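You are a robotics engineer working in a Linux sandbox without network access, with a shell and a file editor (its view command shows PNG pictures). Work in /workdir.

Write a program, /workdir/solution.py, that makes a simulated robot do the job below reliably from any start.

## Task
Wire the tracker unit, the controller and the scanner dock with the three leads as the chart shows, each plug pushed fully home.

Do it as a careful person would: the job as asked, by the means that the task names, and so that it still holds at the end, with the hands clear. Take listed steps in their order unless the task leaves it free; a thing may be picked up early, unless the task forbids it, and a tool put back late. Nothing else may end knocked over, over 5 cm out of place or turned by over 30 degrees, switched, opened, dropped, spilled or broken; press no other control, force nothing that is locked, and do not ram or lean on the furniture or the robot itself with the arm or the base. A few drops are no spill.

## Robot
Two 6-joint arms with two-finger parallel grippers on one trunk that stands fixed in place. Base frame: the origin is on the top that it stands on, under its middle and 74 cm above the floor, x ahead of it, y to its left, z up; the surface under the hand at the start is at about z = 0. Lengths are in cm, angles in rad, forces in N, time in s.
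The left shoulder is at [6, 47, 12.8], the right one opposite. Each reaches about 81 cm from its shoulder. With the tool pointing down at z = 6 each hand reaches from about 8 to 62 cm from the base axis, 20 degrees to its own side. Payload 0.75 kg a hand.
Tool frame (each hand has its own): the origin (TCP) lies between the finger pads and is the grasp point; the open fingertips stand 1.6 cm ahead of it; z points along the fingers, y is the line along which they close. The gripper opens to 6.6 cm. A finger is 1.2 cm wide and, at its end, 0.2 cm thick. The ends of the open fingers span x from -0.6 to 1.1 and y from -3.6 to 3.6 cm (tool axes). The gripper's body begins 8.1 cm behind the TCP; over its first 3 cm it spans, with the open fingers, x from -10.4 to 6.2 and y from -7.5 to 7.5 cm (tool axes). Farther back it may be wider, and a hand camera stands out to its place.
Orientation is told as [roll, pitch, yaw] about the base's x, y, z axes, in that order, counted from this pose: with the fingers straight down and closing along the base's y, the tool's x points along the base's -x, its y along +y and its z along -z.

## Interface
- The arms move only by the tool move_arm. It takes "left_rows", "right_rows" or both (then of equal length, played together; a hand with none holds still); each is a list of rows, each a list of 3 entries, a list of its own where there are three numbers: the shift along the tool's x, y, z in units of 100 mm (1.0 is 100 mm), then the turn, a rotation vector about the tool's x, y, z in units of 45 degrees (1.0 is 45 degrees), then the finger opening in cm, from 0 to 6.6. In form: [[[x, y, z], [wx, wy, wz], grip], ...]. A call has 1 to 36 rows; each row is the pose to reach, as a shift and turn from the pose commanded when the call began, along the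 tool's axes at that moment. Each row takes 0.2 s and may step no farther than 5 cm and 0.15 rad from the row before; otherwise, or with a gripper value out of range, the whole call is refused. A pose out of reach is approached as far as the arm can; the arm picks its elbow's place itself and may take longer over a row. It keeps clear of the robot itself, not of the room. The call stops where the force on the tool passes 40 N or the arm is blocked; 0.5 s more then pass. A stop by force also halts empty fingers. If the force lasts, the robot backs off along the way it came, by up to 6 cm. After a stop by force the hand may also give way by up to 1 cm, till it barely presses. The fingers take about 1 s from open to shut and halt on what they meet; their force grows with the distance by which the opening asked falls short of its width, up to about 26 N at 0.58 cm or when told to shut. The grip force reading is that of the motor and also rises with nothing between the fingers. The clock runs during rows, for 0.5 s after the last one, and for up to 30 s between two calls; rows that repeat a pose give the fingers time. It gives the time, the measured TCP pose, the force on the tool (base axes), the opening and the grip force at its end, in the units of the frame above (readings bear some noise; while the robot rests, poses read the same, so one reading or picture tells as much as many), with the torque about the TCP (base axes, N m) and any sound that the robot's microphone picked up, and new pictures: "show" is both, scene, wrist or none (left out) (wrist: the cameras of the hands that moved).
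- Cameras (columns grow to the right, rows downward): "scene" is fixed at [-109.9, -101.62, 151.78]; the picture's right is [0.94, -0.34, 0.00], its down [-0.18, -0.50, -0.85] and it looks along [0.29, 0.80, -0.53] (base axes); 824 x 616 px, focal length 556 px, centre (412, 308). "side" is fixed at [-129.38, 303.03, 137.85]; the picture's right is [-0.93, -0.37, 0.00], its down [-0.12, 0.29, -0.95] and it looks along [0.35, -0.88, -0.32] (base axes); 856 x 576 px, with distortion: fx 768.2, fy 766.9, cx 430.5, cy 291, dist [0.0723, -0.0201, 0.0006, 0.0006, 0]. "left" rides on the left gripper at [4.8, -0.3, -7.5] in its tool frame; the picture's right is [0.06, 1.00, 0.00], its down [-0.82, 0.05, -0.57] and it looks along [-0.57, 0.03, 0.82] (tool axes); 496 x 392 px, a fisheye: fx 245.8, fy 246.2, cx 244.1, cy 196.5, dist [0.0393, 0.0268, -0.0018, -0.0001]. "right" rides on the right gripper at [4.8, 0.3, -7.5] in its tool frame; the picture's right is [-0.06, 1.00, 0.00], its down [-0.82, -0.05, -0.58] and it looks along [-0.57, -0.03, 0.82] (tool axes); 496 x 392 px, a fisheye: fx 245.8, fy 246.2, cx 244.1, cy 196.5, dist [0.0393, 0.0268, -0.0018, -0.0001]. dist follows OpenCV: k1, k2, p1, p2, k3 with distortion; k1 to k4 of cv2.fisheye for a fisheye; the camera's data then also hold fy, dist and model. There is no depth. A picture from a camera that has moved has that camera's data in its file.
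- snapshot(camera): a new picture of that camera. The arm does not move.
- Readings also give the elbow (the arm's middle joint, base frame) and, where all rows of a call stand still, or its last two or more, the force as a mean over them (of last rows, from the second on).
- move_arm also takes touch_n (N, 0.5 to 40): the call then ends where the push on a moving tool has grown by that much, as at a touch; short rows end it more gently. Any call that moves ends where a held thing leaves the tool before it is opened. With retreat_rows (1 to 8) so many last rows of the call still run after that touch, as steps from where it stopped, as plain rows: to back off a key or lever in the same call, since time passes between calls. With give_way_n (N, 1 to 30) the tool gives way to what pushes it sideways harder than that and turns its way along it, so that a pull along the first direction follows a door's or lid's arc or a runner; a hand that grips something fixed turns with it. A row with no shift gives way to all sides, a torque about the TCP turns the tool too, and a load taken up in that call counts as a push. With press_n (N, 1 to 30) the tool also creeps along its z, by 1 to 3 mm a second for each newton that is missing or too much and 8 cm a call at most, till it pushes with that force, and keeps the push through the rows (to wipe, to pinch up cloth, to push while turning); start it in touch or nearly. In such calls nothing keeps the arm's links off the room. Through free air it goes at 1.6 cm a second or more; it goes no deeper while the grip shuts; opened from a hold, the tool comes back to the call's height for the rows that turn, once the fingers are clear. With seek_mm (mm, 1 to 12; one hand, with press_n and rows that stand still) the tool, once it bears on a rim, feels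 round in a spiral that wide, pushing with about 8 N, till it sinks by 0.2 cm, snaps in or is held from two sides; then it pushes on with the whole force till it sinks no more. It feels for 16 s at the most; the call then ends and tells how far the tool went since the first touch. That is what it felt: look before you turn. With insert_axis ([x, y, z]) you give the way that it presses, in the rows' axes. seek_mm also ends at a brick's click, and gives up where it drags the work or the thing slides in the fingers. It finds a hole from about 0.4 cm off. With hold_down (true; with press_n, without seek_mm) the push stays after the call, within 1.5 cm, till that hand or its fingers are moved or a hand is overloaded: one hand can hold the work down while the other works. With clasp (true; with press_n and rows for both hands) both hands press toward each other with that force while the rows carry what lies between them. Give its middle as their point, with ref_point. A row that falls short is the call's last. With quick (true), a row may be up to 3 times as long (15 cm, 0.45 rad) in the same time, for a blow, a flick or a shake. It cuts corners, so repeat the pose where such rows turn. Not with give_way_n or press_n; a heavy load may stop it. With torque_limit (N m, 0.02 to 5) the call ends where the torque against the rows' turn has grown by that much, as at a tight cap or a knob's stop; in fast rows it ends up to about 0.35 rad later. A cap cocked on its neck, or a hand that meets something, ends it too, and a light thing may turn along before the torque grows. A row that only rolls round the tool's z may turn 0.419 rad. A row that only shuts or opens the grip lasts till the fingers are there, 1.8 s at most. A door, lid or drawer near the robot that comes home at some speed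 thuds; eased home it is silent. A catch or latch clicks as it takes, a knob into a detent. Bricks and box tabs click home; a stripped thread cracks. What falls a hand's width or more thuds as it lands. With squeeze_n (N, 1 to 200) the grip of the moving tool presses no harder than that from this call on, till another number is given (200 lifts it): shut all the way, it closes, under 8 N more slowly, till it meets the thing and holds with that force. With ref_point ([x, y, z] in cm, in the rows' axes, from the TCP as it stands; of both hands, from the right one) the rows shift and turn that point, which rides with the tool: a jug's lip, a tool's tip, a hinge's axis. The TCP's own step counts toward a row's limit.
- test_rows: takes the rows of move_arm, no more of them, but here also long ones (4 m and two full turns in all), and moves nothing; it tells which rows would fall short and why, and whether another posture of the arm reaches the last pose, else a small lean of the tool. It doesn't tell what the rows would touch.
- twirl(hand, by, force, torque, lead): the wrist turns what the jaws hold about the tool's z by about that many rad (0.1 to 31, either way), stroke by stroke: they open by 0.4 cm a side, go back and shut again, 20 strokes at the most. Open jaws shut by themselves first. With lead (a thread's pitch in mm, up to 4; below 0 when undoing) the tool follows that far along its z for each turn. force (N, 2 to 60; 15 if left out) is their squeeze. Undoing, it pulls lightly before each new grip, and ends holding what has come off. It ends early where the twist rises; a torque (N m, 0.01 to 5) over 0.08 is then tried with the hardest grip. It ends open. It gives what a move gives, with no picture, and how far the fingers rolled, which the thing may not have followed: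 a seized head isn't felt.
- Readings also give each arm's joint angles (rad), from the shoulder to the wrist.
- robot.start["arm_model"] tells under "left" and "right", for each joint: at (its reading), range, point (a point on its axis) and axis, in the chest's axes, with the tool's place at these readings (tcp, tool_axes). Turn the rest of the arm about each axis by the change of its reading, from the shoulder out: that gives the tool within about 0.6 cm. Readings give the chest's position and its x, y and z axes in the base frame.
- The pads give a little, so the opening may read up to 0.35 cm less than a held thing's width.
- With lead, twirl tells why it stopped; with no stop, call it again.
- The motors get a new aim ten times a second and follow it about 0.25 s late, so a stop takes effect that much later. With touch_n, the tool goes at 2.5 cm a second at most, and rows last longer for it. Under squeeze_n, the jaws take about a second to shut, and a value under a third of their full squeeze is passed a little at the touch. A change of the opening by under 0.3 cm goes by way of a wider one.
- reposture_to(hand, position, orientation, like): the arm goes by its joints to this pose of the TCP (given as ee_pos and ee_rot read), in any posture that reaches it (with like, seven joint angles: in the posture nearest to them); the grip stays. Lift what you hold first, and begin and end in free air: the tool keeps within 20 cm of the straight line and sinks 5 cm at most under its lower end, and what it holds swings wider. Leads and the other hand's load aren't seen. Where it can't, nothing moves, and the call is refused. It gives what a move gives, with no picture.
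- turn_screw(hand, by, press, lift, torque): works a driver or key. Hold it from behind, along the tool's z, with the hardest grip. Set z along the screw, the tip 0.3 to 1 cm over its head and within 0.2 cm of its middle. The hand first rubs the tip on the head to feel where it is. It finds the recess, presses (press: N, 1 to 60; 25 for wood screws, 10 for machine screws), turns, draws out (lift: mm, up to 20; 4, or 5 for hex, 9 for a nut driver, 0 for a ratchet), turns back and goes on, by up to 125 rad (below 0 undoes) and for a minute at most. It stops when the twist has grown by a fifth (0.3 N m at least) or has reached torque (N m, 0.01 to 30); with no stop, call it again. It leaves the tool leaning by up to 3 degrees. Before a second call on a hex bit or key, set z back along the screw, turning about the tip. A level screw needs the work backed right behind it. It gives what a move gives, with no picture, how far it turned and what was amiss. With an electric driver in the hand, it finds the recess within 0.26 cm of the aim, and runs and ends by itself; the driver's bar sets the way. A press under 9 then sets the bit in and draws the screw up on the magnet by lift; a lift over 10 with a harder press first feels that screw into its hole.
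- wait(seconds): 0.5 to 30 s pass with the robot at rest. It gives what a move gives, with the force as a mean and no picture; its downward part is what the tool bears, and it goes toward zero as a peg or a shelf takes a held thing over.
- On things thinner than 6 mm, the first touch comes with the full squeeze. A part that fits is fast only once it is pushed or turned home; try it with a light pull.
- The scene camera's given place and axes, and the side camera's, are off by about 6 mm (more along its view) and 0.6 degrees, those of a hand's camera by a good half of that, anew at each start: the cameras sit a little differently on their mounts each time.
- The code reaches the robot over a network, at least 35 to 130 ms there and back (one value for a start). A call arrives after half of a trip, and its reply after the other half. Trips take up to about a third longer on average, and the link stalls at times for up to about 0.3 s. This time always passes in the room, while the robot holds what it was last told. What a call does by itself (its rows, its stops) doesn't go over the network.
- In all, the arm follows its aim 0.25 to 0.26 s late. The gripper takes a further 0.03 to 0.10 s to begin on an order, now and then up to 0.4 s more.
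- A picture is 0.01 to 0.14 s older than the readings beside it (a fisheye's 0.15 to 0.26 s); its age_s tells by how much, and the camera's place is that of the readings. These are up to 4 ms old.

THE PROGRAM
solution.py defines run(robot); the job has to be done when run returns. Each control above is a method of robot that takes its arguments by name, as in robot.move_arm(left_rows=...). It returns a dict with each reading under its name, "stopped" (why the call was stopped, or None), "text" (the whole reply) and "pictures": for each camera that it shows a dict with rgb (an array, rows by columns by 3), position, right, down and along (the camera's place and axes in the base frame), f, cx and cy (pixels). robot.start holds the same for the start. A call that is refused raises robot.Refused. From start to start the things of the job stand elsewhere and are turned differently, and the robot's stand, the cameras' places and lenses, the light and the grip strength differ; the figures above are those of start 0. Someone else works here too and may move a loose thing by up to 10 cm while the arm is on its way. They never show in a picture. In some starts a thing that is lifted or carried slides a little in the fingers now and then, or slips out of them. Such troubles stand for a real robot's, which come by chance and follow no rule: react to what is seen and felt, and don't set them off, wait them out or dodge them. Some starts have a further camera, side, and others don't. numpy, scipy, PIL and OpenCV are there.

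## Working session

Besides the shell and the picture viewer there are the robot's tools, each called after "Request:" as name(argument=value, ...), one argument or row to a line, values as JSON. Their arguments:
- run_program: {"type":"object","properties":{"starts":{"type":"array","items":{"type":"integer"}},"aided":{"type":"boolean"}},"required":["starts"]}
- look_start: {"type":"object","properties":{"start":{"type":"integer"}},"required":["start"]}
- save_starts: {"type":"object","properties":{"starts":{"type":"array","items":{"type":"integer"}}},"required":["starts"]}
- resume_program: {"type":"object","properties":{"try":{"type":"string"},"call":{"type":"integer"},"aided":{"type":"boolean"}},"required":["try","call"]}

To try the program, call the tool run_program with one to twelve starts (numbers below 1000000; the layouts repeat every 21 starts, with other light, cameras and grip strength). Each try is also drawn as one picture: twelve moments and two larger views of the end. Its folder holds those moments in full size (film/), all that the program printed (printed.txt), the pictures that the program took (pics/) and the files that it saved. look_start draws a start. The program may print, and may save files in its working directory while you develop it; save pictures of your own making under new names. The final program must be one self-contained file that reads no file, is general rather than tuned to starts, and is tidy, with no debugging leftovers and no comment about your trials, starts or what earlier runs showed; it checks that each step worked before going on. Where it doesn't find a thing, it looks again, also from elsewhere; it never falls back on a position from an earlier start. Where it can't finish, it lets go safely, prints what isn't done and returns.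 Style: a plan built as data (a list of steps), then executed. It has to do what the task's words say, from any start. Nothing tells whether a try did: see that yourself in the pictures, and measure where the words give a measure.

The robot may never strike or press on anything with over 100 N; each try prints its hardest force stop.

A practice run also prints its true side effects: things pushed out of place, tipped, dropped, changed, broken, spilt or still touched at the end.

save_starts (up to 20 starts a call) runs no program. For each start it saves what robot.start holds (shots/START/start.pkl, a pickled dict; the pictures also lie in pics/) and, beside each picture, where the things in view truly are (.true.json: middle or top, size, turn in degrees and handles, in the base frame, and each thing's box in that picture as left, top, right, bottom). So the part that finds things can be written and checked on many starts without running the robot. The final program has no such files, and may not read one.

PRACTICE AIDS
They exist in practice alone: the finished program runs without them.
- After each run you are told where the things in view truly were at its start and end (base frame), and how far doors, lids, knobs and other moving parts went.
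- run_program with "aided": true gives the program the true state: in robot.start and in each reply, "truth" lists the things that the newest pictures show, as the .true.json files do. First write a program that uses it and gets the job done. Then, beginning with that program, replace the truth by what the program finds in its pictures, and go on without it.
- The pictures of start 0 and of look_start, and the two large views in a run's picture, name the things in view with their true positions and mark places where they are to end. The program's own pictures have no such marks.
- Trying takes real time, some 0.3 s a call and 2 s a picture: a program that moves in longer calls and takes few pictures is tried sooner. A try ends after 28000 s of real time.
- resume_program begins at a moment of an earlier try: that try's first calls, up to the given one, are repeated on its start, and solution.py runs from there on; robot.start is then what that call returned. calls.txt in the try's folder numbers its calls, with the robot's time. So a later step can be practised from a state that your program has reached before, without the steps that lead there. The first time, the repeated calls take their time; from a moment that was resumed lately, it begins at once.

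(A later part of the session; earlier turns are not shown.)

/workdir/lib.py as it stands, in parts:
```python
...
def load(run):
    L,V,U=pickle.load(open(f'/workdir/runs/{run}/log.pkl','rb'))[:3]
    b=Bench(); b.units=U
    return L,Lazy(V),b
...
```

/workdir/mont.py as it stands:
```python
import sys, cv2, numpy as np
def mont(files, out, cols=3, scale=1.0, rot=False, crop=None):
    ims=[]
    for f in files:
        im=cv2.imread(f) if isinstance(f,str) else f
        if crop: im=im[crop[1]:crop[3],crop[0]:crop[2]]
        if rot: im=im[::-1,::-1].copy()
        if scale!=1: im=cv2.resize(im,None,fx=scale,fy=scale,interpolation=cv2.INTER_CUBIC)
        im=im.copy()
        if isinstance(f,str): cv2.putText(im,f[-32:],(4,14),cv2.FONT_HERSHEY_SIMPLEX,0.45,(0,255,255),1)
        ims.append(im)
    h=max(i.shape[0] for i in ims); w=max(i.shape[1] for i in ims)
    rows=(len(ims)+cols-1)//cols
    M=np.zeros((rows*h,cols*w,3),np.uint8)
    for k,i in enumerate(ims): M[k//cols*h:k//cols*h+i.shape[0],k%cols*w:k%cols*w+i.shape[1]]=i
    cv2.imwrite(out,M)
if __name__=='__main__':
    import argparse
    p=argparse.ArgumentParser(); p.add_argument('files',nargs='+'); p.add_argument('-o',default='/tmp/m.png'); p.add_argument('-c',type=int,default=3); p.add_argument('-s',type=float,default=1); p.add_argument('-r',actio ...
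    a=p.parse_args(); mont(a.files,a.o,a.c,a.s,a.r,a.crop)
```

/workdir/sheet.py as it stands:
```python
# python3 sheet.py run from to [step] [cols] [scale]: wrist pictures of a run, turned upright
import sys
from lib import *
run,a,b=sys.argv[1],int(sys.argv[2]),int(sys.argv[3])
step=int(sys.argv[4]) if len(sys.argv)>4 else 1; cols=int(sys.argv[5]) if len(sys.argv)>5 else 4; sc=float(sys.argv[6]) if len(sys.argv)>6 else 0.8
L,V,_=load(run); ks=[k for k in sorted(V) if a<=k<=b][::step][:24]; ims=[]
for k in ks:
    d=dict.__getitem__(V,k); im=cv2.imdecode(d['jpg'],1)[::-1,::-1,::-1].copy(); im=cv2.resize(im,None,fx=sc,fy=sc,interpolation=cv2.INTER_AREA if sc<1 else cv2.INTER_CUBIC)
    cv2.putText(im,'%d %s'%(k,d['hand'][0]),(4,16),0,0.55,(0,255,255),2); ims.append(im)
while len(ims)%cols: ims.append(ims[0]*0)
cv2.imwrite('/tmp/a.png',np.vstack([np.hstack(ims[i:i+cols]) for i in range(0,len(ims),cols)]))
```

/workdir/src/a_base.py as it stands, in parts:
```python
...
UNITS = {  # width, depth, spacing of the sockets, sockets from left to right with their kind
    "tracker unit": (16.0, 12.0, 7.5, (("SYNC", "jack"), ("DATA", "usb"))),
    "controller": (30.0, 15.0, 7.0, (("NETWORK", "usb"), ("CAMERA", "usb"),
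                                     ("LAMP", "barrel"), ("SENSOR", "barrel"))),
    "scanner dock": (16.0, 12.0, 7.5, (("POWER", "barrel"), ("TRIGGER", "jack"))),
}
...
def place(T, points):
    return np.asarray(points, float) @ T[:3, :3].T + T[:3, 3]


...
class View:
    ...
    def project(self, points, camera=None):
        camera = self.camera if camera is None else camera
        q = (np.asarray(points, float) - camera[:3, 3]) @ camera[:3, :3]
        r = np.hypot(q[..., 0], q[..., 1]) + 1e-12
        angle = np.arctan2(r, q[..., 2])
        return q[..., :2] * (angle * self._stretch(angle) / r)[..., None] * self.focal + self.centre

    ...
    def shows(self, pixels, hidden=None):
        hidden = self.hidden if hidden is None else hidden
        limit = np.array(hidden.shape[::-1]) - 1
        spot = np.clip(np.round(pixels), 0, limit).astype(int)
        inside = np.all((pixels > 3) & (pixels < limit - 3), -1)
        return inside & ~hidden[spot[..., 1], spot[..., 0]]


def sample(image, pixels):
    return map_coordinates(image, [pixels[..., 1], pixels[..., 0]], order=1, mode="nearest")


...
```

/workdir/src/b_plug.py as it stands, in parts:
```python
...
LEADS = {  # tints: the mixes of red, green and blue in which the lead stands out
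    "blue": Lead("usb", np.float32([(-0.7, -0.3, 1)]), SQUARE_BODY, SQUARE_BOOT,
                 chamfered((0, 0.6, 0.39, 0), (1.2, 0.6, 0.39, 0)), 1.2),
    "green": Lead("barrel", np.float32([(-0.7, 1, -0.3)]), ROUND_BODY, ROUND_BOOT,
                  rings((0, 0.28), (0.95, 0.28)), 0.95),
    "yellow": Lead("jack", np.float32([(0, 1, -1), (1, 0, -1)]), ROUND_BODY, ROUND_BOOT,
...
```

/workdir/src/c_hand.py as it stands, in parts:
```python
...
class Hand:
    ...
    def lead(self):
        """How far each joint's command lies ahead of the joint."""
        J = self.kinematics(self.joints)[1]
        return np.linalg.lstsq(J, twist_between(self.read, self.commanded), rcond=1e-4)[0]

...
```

View /tmp/a.png

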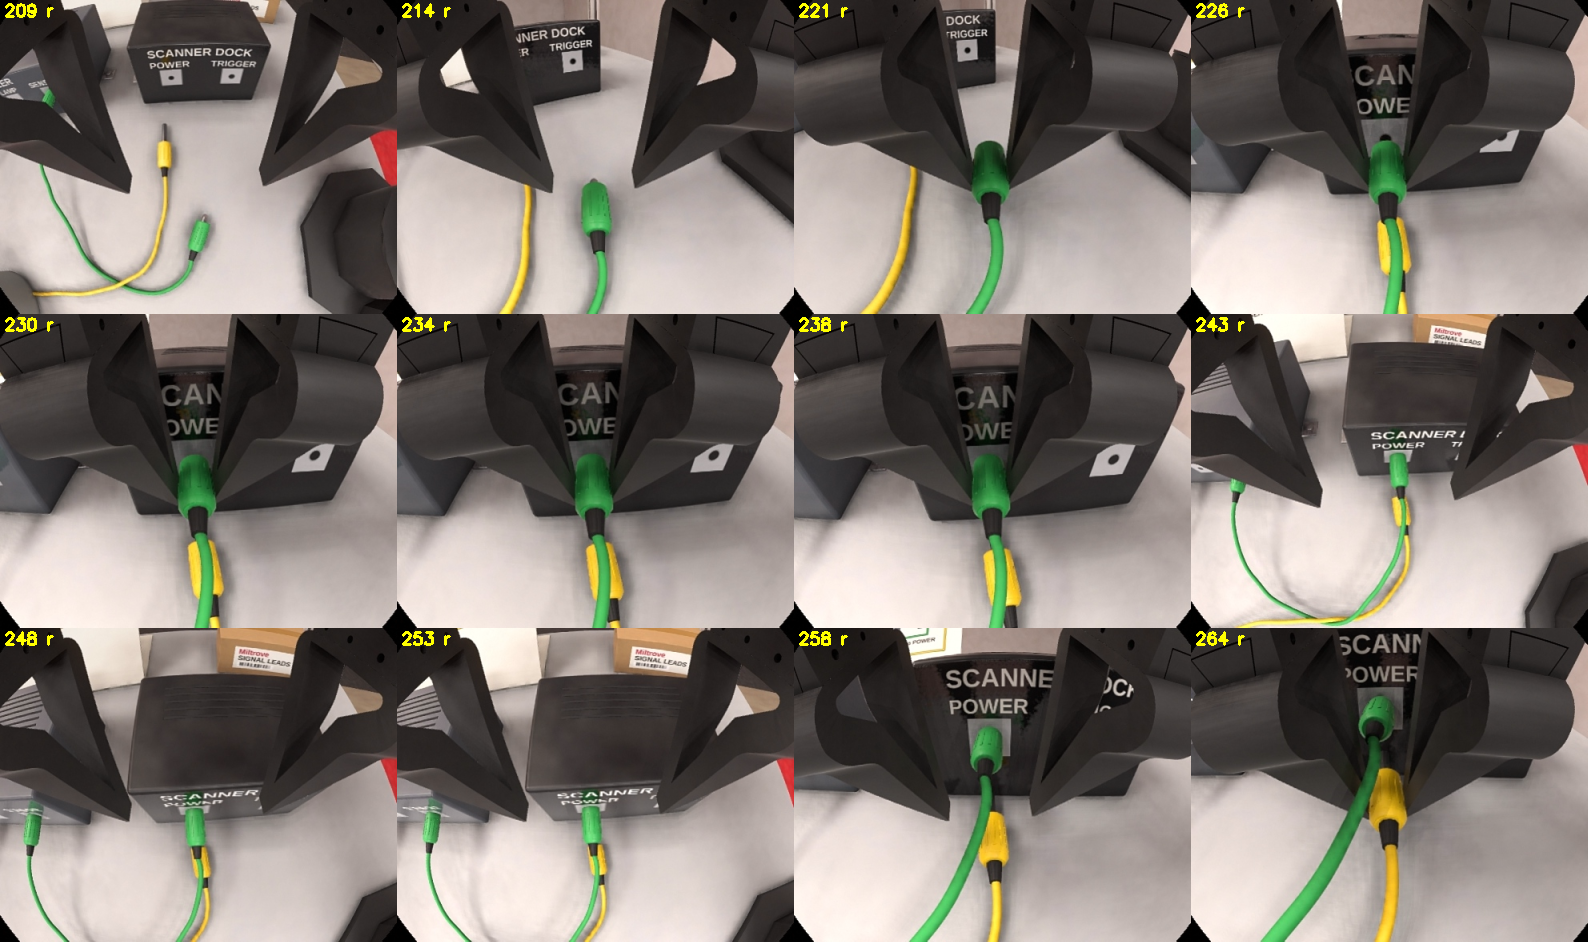

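```bash
cd /workdir; awk '$1>=41 && $1<=102' runs/014_start5/trace.txt | cut -c1-200; echo; awk '$1>=127 && $1<=218' runs/014_start7/trace.txt | cut -c1-200
```

```text
  41   pinch 1.69
  43   held q 0.96 loc 51 pad [-1.69 -0.   -0.03] rot [-0.29  0.08] tip [ -2.46   1.76  -3.1    0.17  -0.6  -17.33] F [-0.06  0.15 -3.7 ] 1.69
  46   held q 1.00 loc 71 pad [-1.69 -0.   -0.03] rot [-0.36 -0.03] tip [-1.82 -0.05 -0.14  0.25  0.26 -1.17] F [0.4  0.15 1.3 ] 1.69
  50   held q 1.00 loc 51 pad [-1.68  0.   -0.03] rot [-0.31 -0.17] tip [-0.4  -0.2   0.   -0.11 -0.27  0.04] F [-0.58 -1.19  1.46] 1.69
  54   held q 1.00 loc 44 pad [-1.68 -0.   -0.03] rot [-0.32 -0.03] tip [-0.37  0.16 -0.    0.44  0.15  0.99] F [ 0.87  0.62 -2.65] 1.69
  58   held q 1.00 loc 44 pad [-1.69 -0.   -0.03] rot [-0.38 -0.04] tip [-0.49  0.21 -0.18  0.43  0.52  0.31] F [-2.64  1.78 -0.91] 1.69
  62   held q 1.00 loc 49 pad [-1.68  0.   -0.04] rot [-0.32 -0.13] tip [-0.42 -0.12  0.26 -0.62 -0.64 -0.15] F [ 1.85 -2.37 -0.55] 1.69
  62  push [0.45 1.5 ] (0, 0)
  64   held q 1.00 loc 45 pad [-1.68 -0.   -0.04] rot [-0.4  -0.08] tip [-0.09  0.2  -0.45  0.57  0.99  0.05] F [-4.47  0.   -2.64] 1.69
  64  push [0.35 4.5 ] (0, 0)
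  66   held q 1.00 loc 45 pad [-1.68 -0.   -0.04] rot [-0.4  -0.07] tip [-0.11  0.17 -0.43  0.49  0.87 -0.28] F [-6.81 -0.2  -2.37] 1.69
  66  push [-0.7  0. ] (0, 0)
  68   held q 1.00 loc 43 pad [-1.69 -0.   -0.03] rot [-0.41 -0.  ] tip [-0.72  0.12 -0.25  0.33  0.48  0.1 ] F [ 0.86 -0.56 -1.91] 1.69
  72   held q 1.00 loc 46 pad [-1.68 -0.   -0.03] rot [-0.38 -0.01] tip [-0.44  0.11 -0.04 -0.35  0.23  0.24] F [ 1.89 -2.67 -0.92] 1.69
  76   held q 1.00 loc 46 pad [-1.69 -0.   -0.03] rot [-0.38 -0.04] tip [-0.58  0.16 -0.01  0.01  0.4   0.33] F [ 1.4  -2.12 -1.08] 1.69
  80   held q 1.00 loc 45 pad [-1.69 -0.01 -0.03] rot [-0.38  0.03] tip [-0.54  0.02 -0.14  0.04  0.44  0.67] F [-2.57  1.74 -0.91] 1.69
  84   held q 1.00 loc 56 pad [-1.69  0.   -0.03] rot [-0.37 -0.2 ] tip [-0.35 -0.25  0.11 -0.61 -0.08 -0.24] F [-0.64  0.15 -2.48] 1.69
  84  push [0.45 1.5 ] (0, 0)
  86   held q 1.00 loc 44 pad [-1.68 -0.01 -0.03] rot [-2.61 -0.09] tip [ 0.23  0.02 -0.01  0.18 -1.95 -0.07] F [-3.62  0.85  0.66] 1.69
  86  push [0.35 4.5 ] (0, 0)
  88   held q 1.00 loc 46 pad [-1.68 -0.   -0.03] rot [-2.6  -0.14] tip [ 0.28 -0.04  0.03  0.24 -0.26 -0.14] F [-4.23 -0.29 -0.33] 1.69
  88  push [0.68 4.  ]
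  90   held q 1.00 loc 49 pad [-1.67 -0.   -0.03] rot [-3.97 -0.17] tip [ 0.52 -0.1   0.04  0.55 -1.32  0.01] F [-3.63 -1.05 -0.85] 1.69
  90  push [0.92 4.  ]
  92   held q 1.00 loc 49 pad [-1.64 -0.   -0.05] rot [-7.76 -0.36] tip [ 0.5  -0.2   0.11  0.43 -3.78 -0.48] F [-7.06 -0.38 -0.83] 1.69
  92  push [0.9 7. ]
  94   held q 1.00 loc 47 pad [-1.62 -0.01 -0.04] rot [-9.47 -0.41] tip [ 0.53 -0.23  0.12  0.26 -3.13 -0.54] F [-7.93 -1.47 -1.76] 1.69
  94  push [ 0.93 10.  ]
  96   held q 1.00 loc 50 pad [-1.62 -0.   -0.05] rot [-9.67 -0.44] tip [ 0.66 -0.16  0.11 -0.11 -2.87 -0.49] F [-12.09  -2.22  -0.87] 1.69
  96  push [ 1.06 13.  ]
  97    SOUND snap
  98   held q 1.00 loc 50 pad [-1.62 -0.01 -0.06] rot [-9.59 -0.43] tip [ 1.18  0.01 -0.    0.03 -3.62  0.16] F [-10.03  -1.36  -3.08] 1.69
  98  push [1.18 0.  ]
 100   held q 1.00 loc 52 pad [-1.62 -0.   -0.07] rot [-8.31 -0.55] tip [ 1.18  0.06 -0.01  0.11 -4.82 -0.15] F [ 4.73 -2.02 -6.17] 1.69
 102   short 0.05 q 0.97 loc 60 [-0.05  0.02 -0.05 -0.08 -2.56  0.04]

 127   pinch 1.47
 129   held q 1.00 loc 27 pad [-1.55  0.   -0.06] rot [ 0.   -0.55] tip [-8.76  6.84 -2.83  0.3  -0.97 34.54] F [ 0.68 -0.46 -3.48] 1.47
 132   held q 0.98 loc 66 pad [-1.51 -0.   -0.11] rot [ 0.19 -0.22] tip [-2.2   0.14 -0.12  0.14  0.78  0.42] F [0.22 0.57 1.96] 1.47
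 136   held q 1.00 loc 48 pad [-1.5  -0.   -0.11] rot [ 0.55 -0.19] tip [-0.39  0.02  0.1   0.3   0.26 -0.14] F [ 1.08  2.85 -1.02] 1.47
 136  push [0.45 1.5 ] (0, 0)
 138   held q 0.99 loc 43 pad [-1.5 -0.  -0.1] rot [ 0.54 -0.17] tip [ 0.01 -0.26 -0.44 -0.19  1.35  0.23] F [-2.62  0.49 -3.17] 1.47
 138  push [0.35 4.5 ] (0, 0)
 140   held q 1.00 loc 42 pad [-1.49 -0.   -0.11] rot [ 0.68 -0.16] tip [-0.06 -0.25 -0.2  -0.43  0.39 -0.23] F [-6.17 -0.94 -1.7 ] 1.47
 140  push [-0.7  0. ] (0, 0)
 142   held q 1.00 loc 48 pad [-1.5 -0.  -0.1] rot [-0.5   0.53] tip [-0.87 -0.09 -0.03 -0.32 -1.37  0.68] F [ 0.61  0.91 -1.64] 1.48
 145   held q 1.00 loc 46 pad [-1.5  -0.   -0.11] rot [-0.52  0.47] tip [-0.51 -0.05 -0.   -0.1   0.11 -0.27] F [-2.39 -1.99 -1.44] 1.48
 145  push [0.45 1.5 ] (0, 0)
 147   held q 1.00 loc 45 pad [-1.51 -0.   -0.12] rot [-4.63  0.12] tip [ 0.09  0.03  0.09 -0.18 -3.68 -0.06] F [-4.35  0.01 -3.44] 1.47
 147  push [0.35 4.5 ] (0, 0)
 149   held q 1.00 loc 45 pad [-1.51 -0.   -0.13] rot [-3.85  0.33] tip [ 0.17  0.05  0.12 -0.1   0.88  0.24] F [-6.   -1.73 -1.31] 1.47
 149  push [-0.7  0. ] (0, 0)
 151   held q 0.99 loc 43 pad [-1.52 -0.   -0.11] rot [-3.57  0.4 ] tip [-0.74  0.01  0.15 -0.11 -0.01 -0.15] F [-0.81  0.13 -0.59] 1.47
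 153   held q 1.00 loc 43 pad [-1.51 -0.   -0.12] rot [-3.4   0.35] tip [-0.42 -0.05  0.24  0.07 -0.15  0.15] F [-2.51 -1.71 -0.88] 1.47
 153  push [0.45 1.5 ] (0, 0.15)
 155   held q 1.00 loc 42 pad [-1.5  -0.   -0.14] rot [-6.48  0.02] tip [ 0.08  0.09  0.12 -0.   -2.41 -0.56] F [-1.45  1.31 -5.21] 1.46
 155  push [0.35 4.5 ] (0, 0.15)
 157   held q 0.98 loc 46 pad [-1.5  -0.   -0.13] rot [-4.72  0.33] tip [0.15 0.07 0.11 0.27 2.08 0.39] F [-4.7   0.07 -2.74] 1.46
 157  push [-0.7  0. ] (0, 0.15)
 159   held q 0.97 loc 44 pad [-1.51 -0.   -0.12] rot [-4.5   0.37] tip [-0.65  0.01  0.23  0.36  0.22 -0.19] F [0.49 1.09 0.19] 1.46
 163   held q 0.99 loc 37 pad [-1.5  -0.   -0.13] rot [-4.45  0.3 ] tip [-0.4  -0.17 -0.21 -0.13  0.24 -0.35] F [-0.15  0.44  1.51] 1.46
 167   held q 0.96 loc 38 pad [-1.5  -0.01 -0.13] rot [-4.41  0.34] tip [-0.49 -0.14 -0.01  0.29  0.49 -0.39] F [-0.83  0.19 -3.37] 1.46
 171   held q 1.00 loc 38 pad [-1.5  -0.   -0.13] rot [-4.43  0.24] tip [-0.42 -0.13 -0.41 -0.29  0.18 -0.04] F [-0.62  0.09  1.39] 1.46
 175   held q 1.00 loc 40 pad [-1.5  -0.   -0.13] rot [-4.42  0.21] tip [-0.54 -0.09 -0.04 -0.32  0.17  0.06] F [ 0.41 -0.3  -2.56] 1.46
 175  push [0.45 1.5 ] (0, -0.15)
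 177   held q 1.00 loc 34 pad [-1.49 -0.   -0.15] rot [-5.59 -0.02] tip [-0.05 -0.17 -0.63 -0.32  0.09 -0.29] F [-6.24 -0.96 -1.55] 1.46
 177  push [0.35 4.5 ] (0, -0.15)
 179   held q 1.00 loc 33 pad [-1.49 -0.   -0.15] rot [-5.58 -0.02] tip [ 0.02 -0.19 -0.65 -0.44  1.36  0.09] F [-8.93 -1.61 -3.9 ] 1.46
 179  push [-0.7  0. ] (0, -0.15)
 181   held q 1.00 loc 41 pad [-1.5  -0.01 -0.15] rot [-8.4  -0.16] tip [-0.69 -0.02 -0.06 -0.02 -3.27  0.07] F [-0.47  0.83 -0.1 ] 1.46
 185   held q 1.00 loc 41 pad [-1.5  -0.01 -0.15] rot [-8.37 -0.12] tip [-0.7   0.08 -0.18 -0.49  0.49  0.34] F [ 0.88 -0.32  1.04] 1.46
 189   held q 1.00 loc 47 pad [-1.5  -0.   -0.15] rot [-8.27 -0.21] tip [-0.37  0.31  0.15  0.14 -0.29 -0.05] F [-0.25 -0.72 -2.77] 1.46
 192   held q 1.00 loc 39 pad [-1.5  -0.   -0.15] rot [-8.26 -0.2 ] tip [-0.52  0.13  0.11  0.13 -0.16 -0.09] F [ 2.51  1.85 -0.65] 1.46
 192  push [0.45 1.5 ] (0.15, 0)
 194   held q 1.00 loc 36 pad [-1.52 -0.   -0.19] rot [-14.51   0.09] tip [ 0.16  0.05  0.08 -0.34 -7.07  0.36] F [-2.17 -0.92 -3.3 ] 1.46
 194  push [0.35 4.5 ] (0.15, 0)
 196   held q 1.00 loc 36 pad [-1.5  -0.   -0.19] rot [-13.24   0.15] tip [ 0.13  0.07  0.12 -0.15 -5.3   0.3 ] F [-2.65  1.28 -2.12] 1.46
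 196  push [-0.7  0. ] (0.15, 0)
 198   held q 0.99 loc 40 pad [-1.51 -0.01 -0.18] rot [-13.64   0.26] tip [-0.83  0.12  0.07  0.18 -0.15  0.11] F [ 0.26  0.55 -0.44] 1.46
 200   held q 0.99 loc 35 pad [-1.52 -0.   -0.18] rot [-13.64   0.22] tip [-0.43 -0.18  0.01  0.41  0.1   0.29] F [-3.21 -1.72 -0.86] 1.46
 200  push [0.45 1.5 ] (-0.15, 0)
 202   held q 1.00 loc 38 pad [-1.49 -0.   -0.18] rot [-12.03   0.43] tip [ 0.16  0.06  0.11 -0.46 -4.88  0.09] F [-1.68  1.98 -1.27] 1.46
 202  push [0.35 4.5 ] (-0.15, 0)
 204   held q 1.00 loc 37 pad [-1.49 -0.   -0.18] rot [-12.26   0.29] tip [ 0.25  0.04  0.09 -0.08 -5.03 -0.08] F [-2.54  3.2  -5.12] 1.46
 204  push [0.65 4.  ]
 206   held q 1.00 loc 40 pad [-1.48 -0.   -0.17] rot [-11.41  -0.06] tip [ 0.32  0.02  0.11 -0.07 -5.46 -0.39] F [-3.64  2.09 -1.41] 1.46
 206  push [0.72 7.  ]
 208   held q 1.00 loc 41 pad [-1.47  0.   -0.18] rot [-11.95  -0.  ] tip [ 0.39  0.02  0.1  -0.27 -6.53  0.23] F [-8.15  2.44 -1.19] 1.46
 208  push [ 0.79 10.  ]
 210   held q 1.00 loc 43 pad [-1.45 -0.   -0.19] rot [-11.82  -0.08] tip [ 0.44  0.01  0.11 -0.38 -7.45 -0.4 ] F [-10.28   2.55  -3.11] 1.46
 210  push [ 0.84 13.  ]
 212   held q 1.00 loc 43 pad [-1.42  0.   -0.19] rot [-11.14  -0.05] tip [ 0.45  0.02  0.13 -0.31 -7.09 -0.38] F [-14.02   1.    -0.09] 1.46
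 212  push [ 0.85 16.  ]
 213    SOUND snap
 214   held q 1.00 loc 47 pad [-1.3 -0.  -0.2] rot [-7.98  0.12] tip [ 0.82 -0.05  0.1  -0.06 -4.83 -0.09] F [-12.06   3.18  -4.7 ] 1.46
 214  push [0.82 0.  ]
 216   held q 1.00 loc 47 pad [-1.28  0.   -0.19] rot [-5.9   0.01] tip [ 0.81 -0.06  0.09 -0.21 -4.39 -0.1 ] F [ 0.53  0.54 -0.93] 1.46
 218   short 0.17 q 1.00 loc 62 [-0.17  0.01  0.04  1.42 -4.27 -0.29]
```

```bash
cd /workdir; python3 sheet.py 014_start7 0 27 1 4 0.9
```

```text
(no output)
```

View /tmp/a.png

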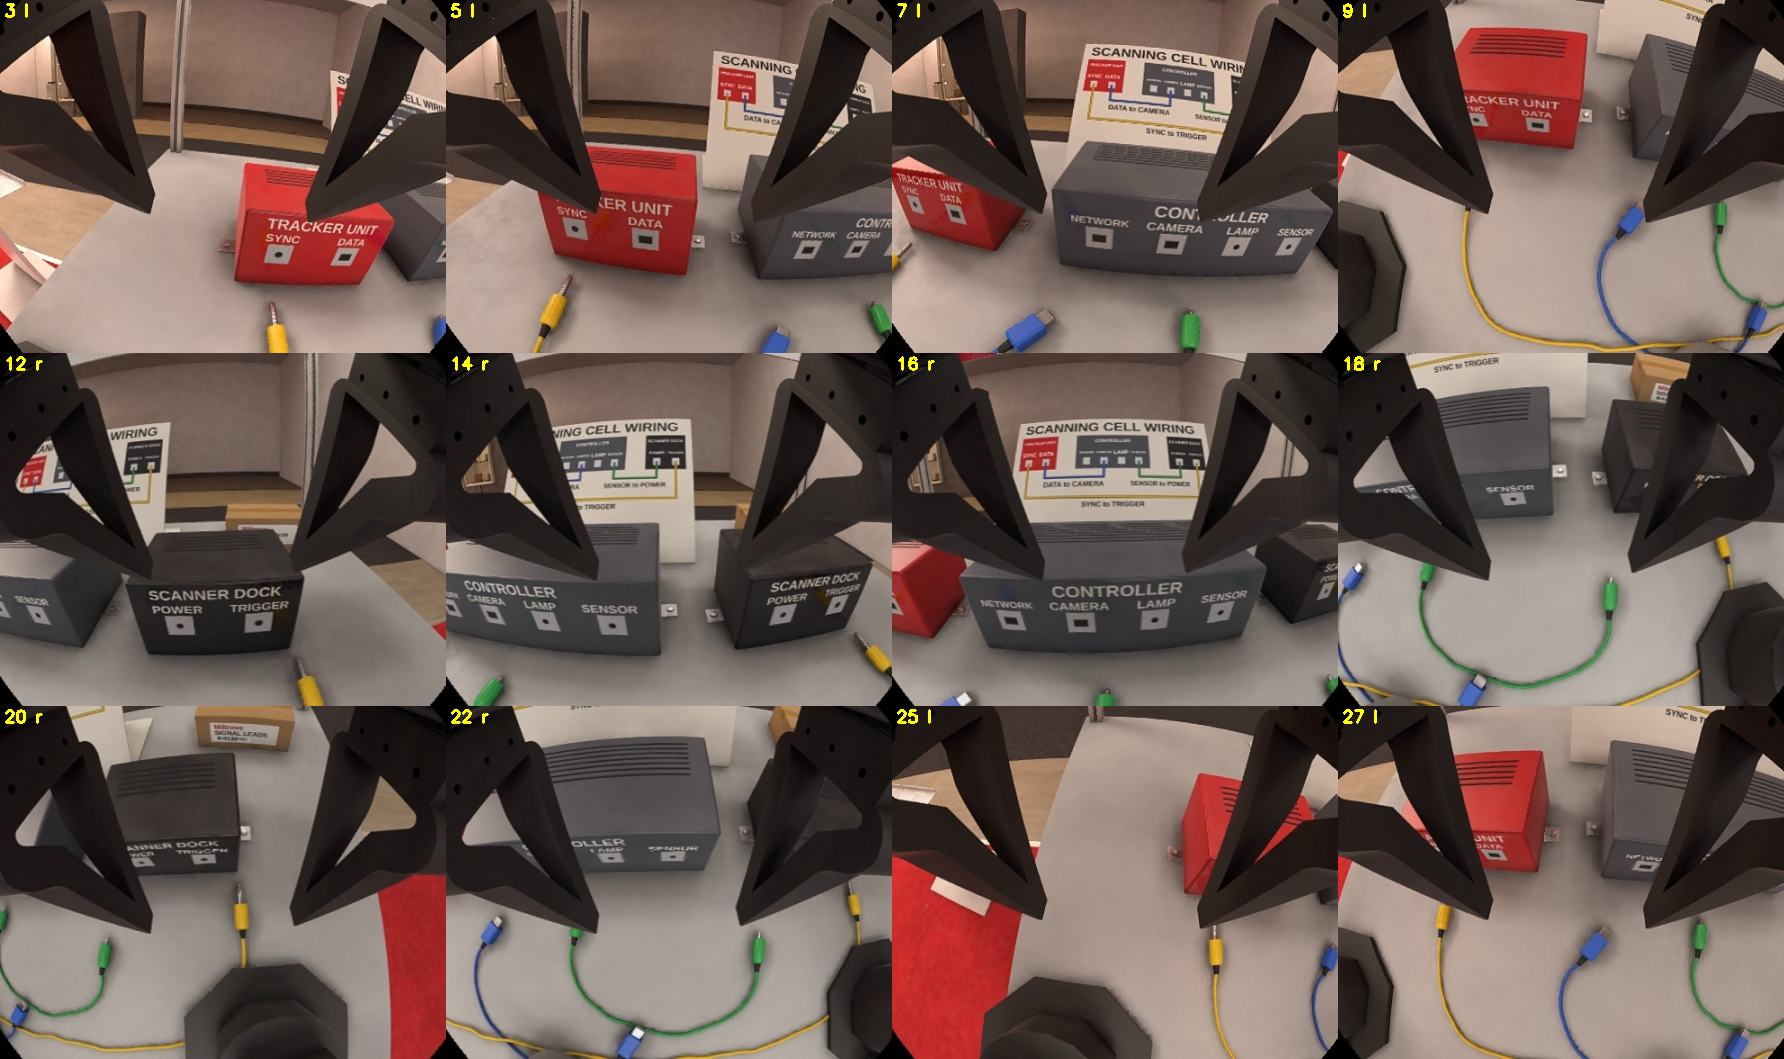

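```bash
cd /workdir; cat > src/b_chart.py <<'EOF'
# ------------------------------------------------------------------------------------- chart

CHART_CELL = 0.1


def chart_picture(view, controller):
    """The picture redrawn upright and without distortion, on a wall behind the controller."""
    z, y = np.meshgrid(np.arange(38, 4, -CHART_CELL), np.arange(38, -38, -CHART_CELL), indexing="ij")
    pixels = view.project(place(controller, np.stack([np.full_like(y, 34), y, z], -1)))
    image = cv2.remap(view.smooth, *pixels.astype(np.float32).transpose(2, 0, 1), cv2.INTER_LINEAR)
    return image * view.shows(pixels)[..., None]


def find_panels(image):
    """The dark boxes on white paper that stand for units: {unit: corners, from the lower left}."""
    gray, panels = image.min(2), {}
    paper = np.percentile(gray, 94)
    dark = cv2.morphologyEx((gray < 0.62 * paper).astype(np.uint8), cv2.MORPH_OPEN, np.ones((3, 3)))
    dark = cv2.morphologyEx(dark, cv2.MORPH_CLOSE, np.ones((5, 5)))
    outlines, tree = cv2.findContours(dark, cv2.RETR_CCOMP, cv2.CHAIN_APPROX_SIMPLE)
    for outline in outlines:
        if cv2.contourArea(outline) < 12 / CHART_CELL ** 2:
            cv2.fillPoly(dark, [outline], int(cv2.contourArea(outline, True) > 0))
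    dark = cv2.morphologyEx(dark, cv2.MORPH_OPEN, np.ones((25, 25)))
    for outline in cv2.findContours(dark, cv2.RETR_LIST, cv2.CHAIN_APPROX_NONE)[0]:
        points = outline[:, 0].astype(float)
        corners = points[np.argmax(points @ [[-1, 1, 1, -1], [1, 1, -1, -1]], 0)]
        width, height = np.linalg.norm(corners[[1, 3]] - corners[0], axis=1) * CHART_CELL
        if not (4 < height < 11 and 0.8 < width / height < 4
                and 0.85 < cv2.contourArea(outline) / cv2.contourArea(np.float32(corners)) < 1.15):
            continue
        steps = np.linspace(0.15, 0.85, 8)
        beside = on_panel(corners, *np.meshgrid([-0.8 / width, 1 + 0.8 / width], steps))
        if np.median(sample(gray, beside), 0).min() > 0.7 * paper:
            red, green = (np.median(sample(image[..., c], on_panel(corners, *np.meshgrid(steps, steps))))
                          for c in range(2))
            panels["tracker unit" if red > 1.8 * green else
                   "controller" if width > 1.7 * height else "scanner dock"] = corners
    return panels


def on_panel(corners, across, up):
    """The pixels of places given as shares of a panel's width and height."""
    across, up = across[..., None], up[..., None]
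    lower, upper = (corners[a] * (1 - across) + corners[b] * across for a, b in ((0, 1), (3, 2)))
    return lower * (1 - up) + upper * up


def lines_at_sockets(image):
    """For the sockets of the panels in a picture, the colour of the line that leaves each, or None."""
    lines = {}
    for unit, corners in find_panels(image).items():
        sockets = UNITS[unit][3]
        for k, (name, _) in enumerate(sockets):
            across = (k + np.linspace(0.1, 0.9, 30)) / len(sockets)
            pixels = on_panel(corners, *np.meshgrid(across, np.linspace(-0.1, 0.05, 6)))
            rgb = np.stack([sample(image[..., c], pixels) for c in range(3)], -1).mean(0)
            light = rgb / np.median(rgb, 0)
            amounts = {colour: np.min(light @ lead.tints.T, -1).max() for colour, lead in LEADS.items()}
            best = max(amounts, key=amounts.get)
            lines[name] = best if amounts[best] > 0.2 else None
            DEBUG[name] = amounts
    return lines


EOF
cat > /tmp/tc.py <<'EOF'
import sys,glob; sys.path.insert(0,'/workdir')
from lib import *
DEBUG={}
exec(open('/workdir/src/b_chart.py').read())
ims=[]
for run in ('014_start5','014_start7'):
    L,V,b=load(run)
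    for k in (5,7,14,16):
        v=V[k]; im=chart_picture(v,b.units['controller']); DEBUG.clear()
        P=find_panels(im); r=lines_at_sockets(im); print(run,k,r)
        print('    ',{n:np.round(list(a.values()),2).tolist() for n,a in DEBUG.items()})
        o=im[...,::-1].astype(np.uint8).copy()
        for c in P.values(): cv2.polylines(o,[c.astype(np.int32)],True,(255,0,255),1)
        ims.append(o)
cv2.imwrite('/tmp/a.png',np.vstack([np.hstack(ims[i:i+2]) for i in range(0,8,2)]))
EOF
python3 /tmp/tc.py
```

```text
014_start5 5 {'SYNC': 'yellow', 'DATA': 'blue'}
     {'SYNC': [0.03999999910593033, 0.14000000059604645, 0.33000001311302185], 'DATA': [0.28999999165534973, 0.03999999910593033, 0.019999999552965164]}
014_start5 7 {'POWER': 'green', 'TRIGGER': 'yellow', 'NETWORK': None, 'CAMERA': 'blue', 'LAMP': None, 'SENSOR': None}
     {'POWER': [0.009999999776482582, 0.23999999463558197, 0.009999999776482582], 'TRIGGER': [0.05999999865889549, 0.05999999865889549, 0.3400000035762787], 'NETWORK': [0.0, 0.0, 0.009999999776482582], 'CAMERA': [0.23999999463558197, 0.0, 0.019999999552965164], 'LAMP': [0.009999999776482582, 0.0, 0.009999999776482582], 'SENSOR': [0.009999999776482582, 0.1899999976158142, 0.009999999776482582]}
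014_start5 14 {'POWER': 'green', 'TRIGGER': 'yellow'}
     {'POWER': [0.0, 0.23999999463558197, 0.009999999776482582], 'TRIGGER': [0.05999999865889549, 0.03999999910593033, 0.3400000035762787]}
014_start5 16 {'POWER': 'green', 'TRIGGER': 'yellow'}
     {'POWER': [0.009999999776482582, 0.25, 0.009999999776482582], 'TRIGGER': [0.07000000029802322, 0.029999999329447746, 0.36000001430511475]}
014_start7 5 {'SYNC': 'yellow', 'DATA': 'blue'}
     {'SYNC': [0.029999999329447746, 0.20999999344348907, 0.30000001192092896], 'DATA': [0.36000001430511475, 0.03999999910593033, 0.019999999552965164]}
014_start7 7 {'NETWORK': None, 'CAMERA': 'blue', 'LAMP': None, 'SENSOR': 'green', 'SYNC': 'yellow', 'DATA': 'blue'}
     {'NETWORK': [0.019999999552965164, 0.0, 0.009999999776482582], 'CAMERA': [0.36000001430511475, 0.0, 0.009999999776482582], 'LAMP': [0.009999999776482582, 0.009999999776482582, 0.0], 'SENSOR': [0.009999999776482582, 0.25, 0.009999999776482582], 'SYNC': [0.029999999329447746, 0.20000000298023224, 0.3100000023841858], 'DATA': [0.3700000047683716, 0.05000000074505806, 0.019999999552965164]}
014_start7 14 {'POWER': 'green', 'TRIGGER': 'yellow'}
     {'POWER': [0.009999999776482582, 0.2199999988079071, 0.0], 'TRIGGER': [0.03999999910593033, 0.03999999910593033, 0.3499999940395355]}
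014_start7 16 {'NETWORK': None, 'CAMERA': 'blue', 'LAMP': None, 'SENSOR': None, 'SYNC': 'yellow', 'DATA': 'blue'}
     {'NETWORK': [0.0, 0.0, 0.0], 'CAMERA': [0.3400000035762787, -0.0, 0.009999999776482582], 'LAMP': [0.009999999776482582, 0.0, 0.009999999776482582], 'SENSOR': [0.0, 0.20000000298023224, -0.0], 'SYNC': [0.03999999910593033, 0.12999999523162842, 0.23999999463558197], 'DATA': [0.28999999165534973, 0.029999999329447746, 0.03999999910593033]}
```

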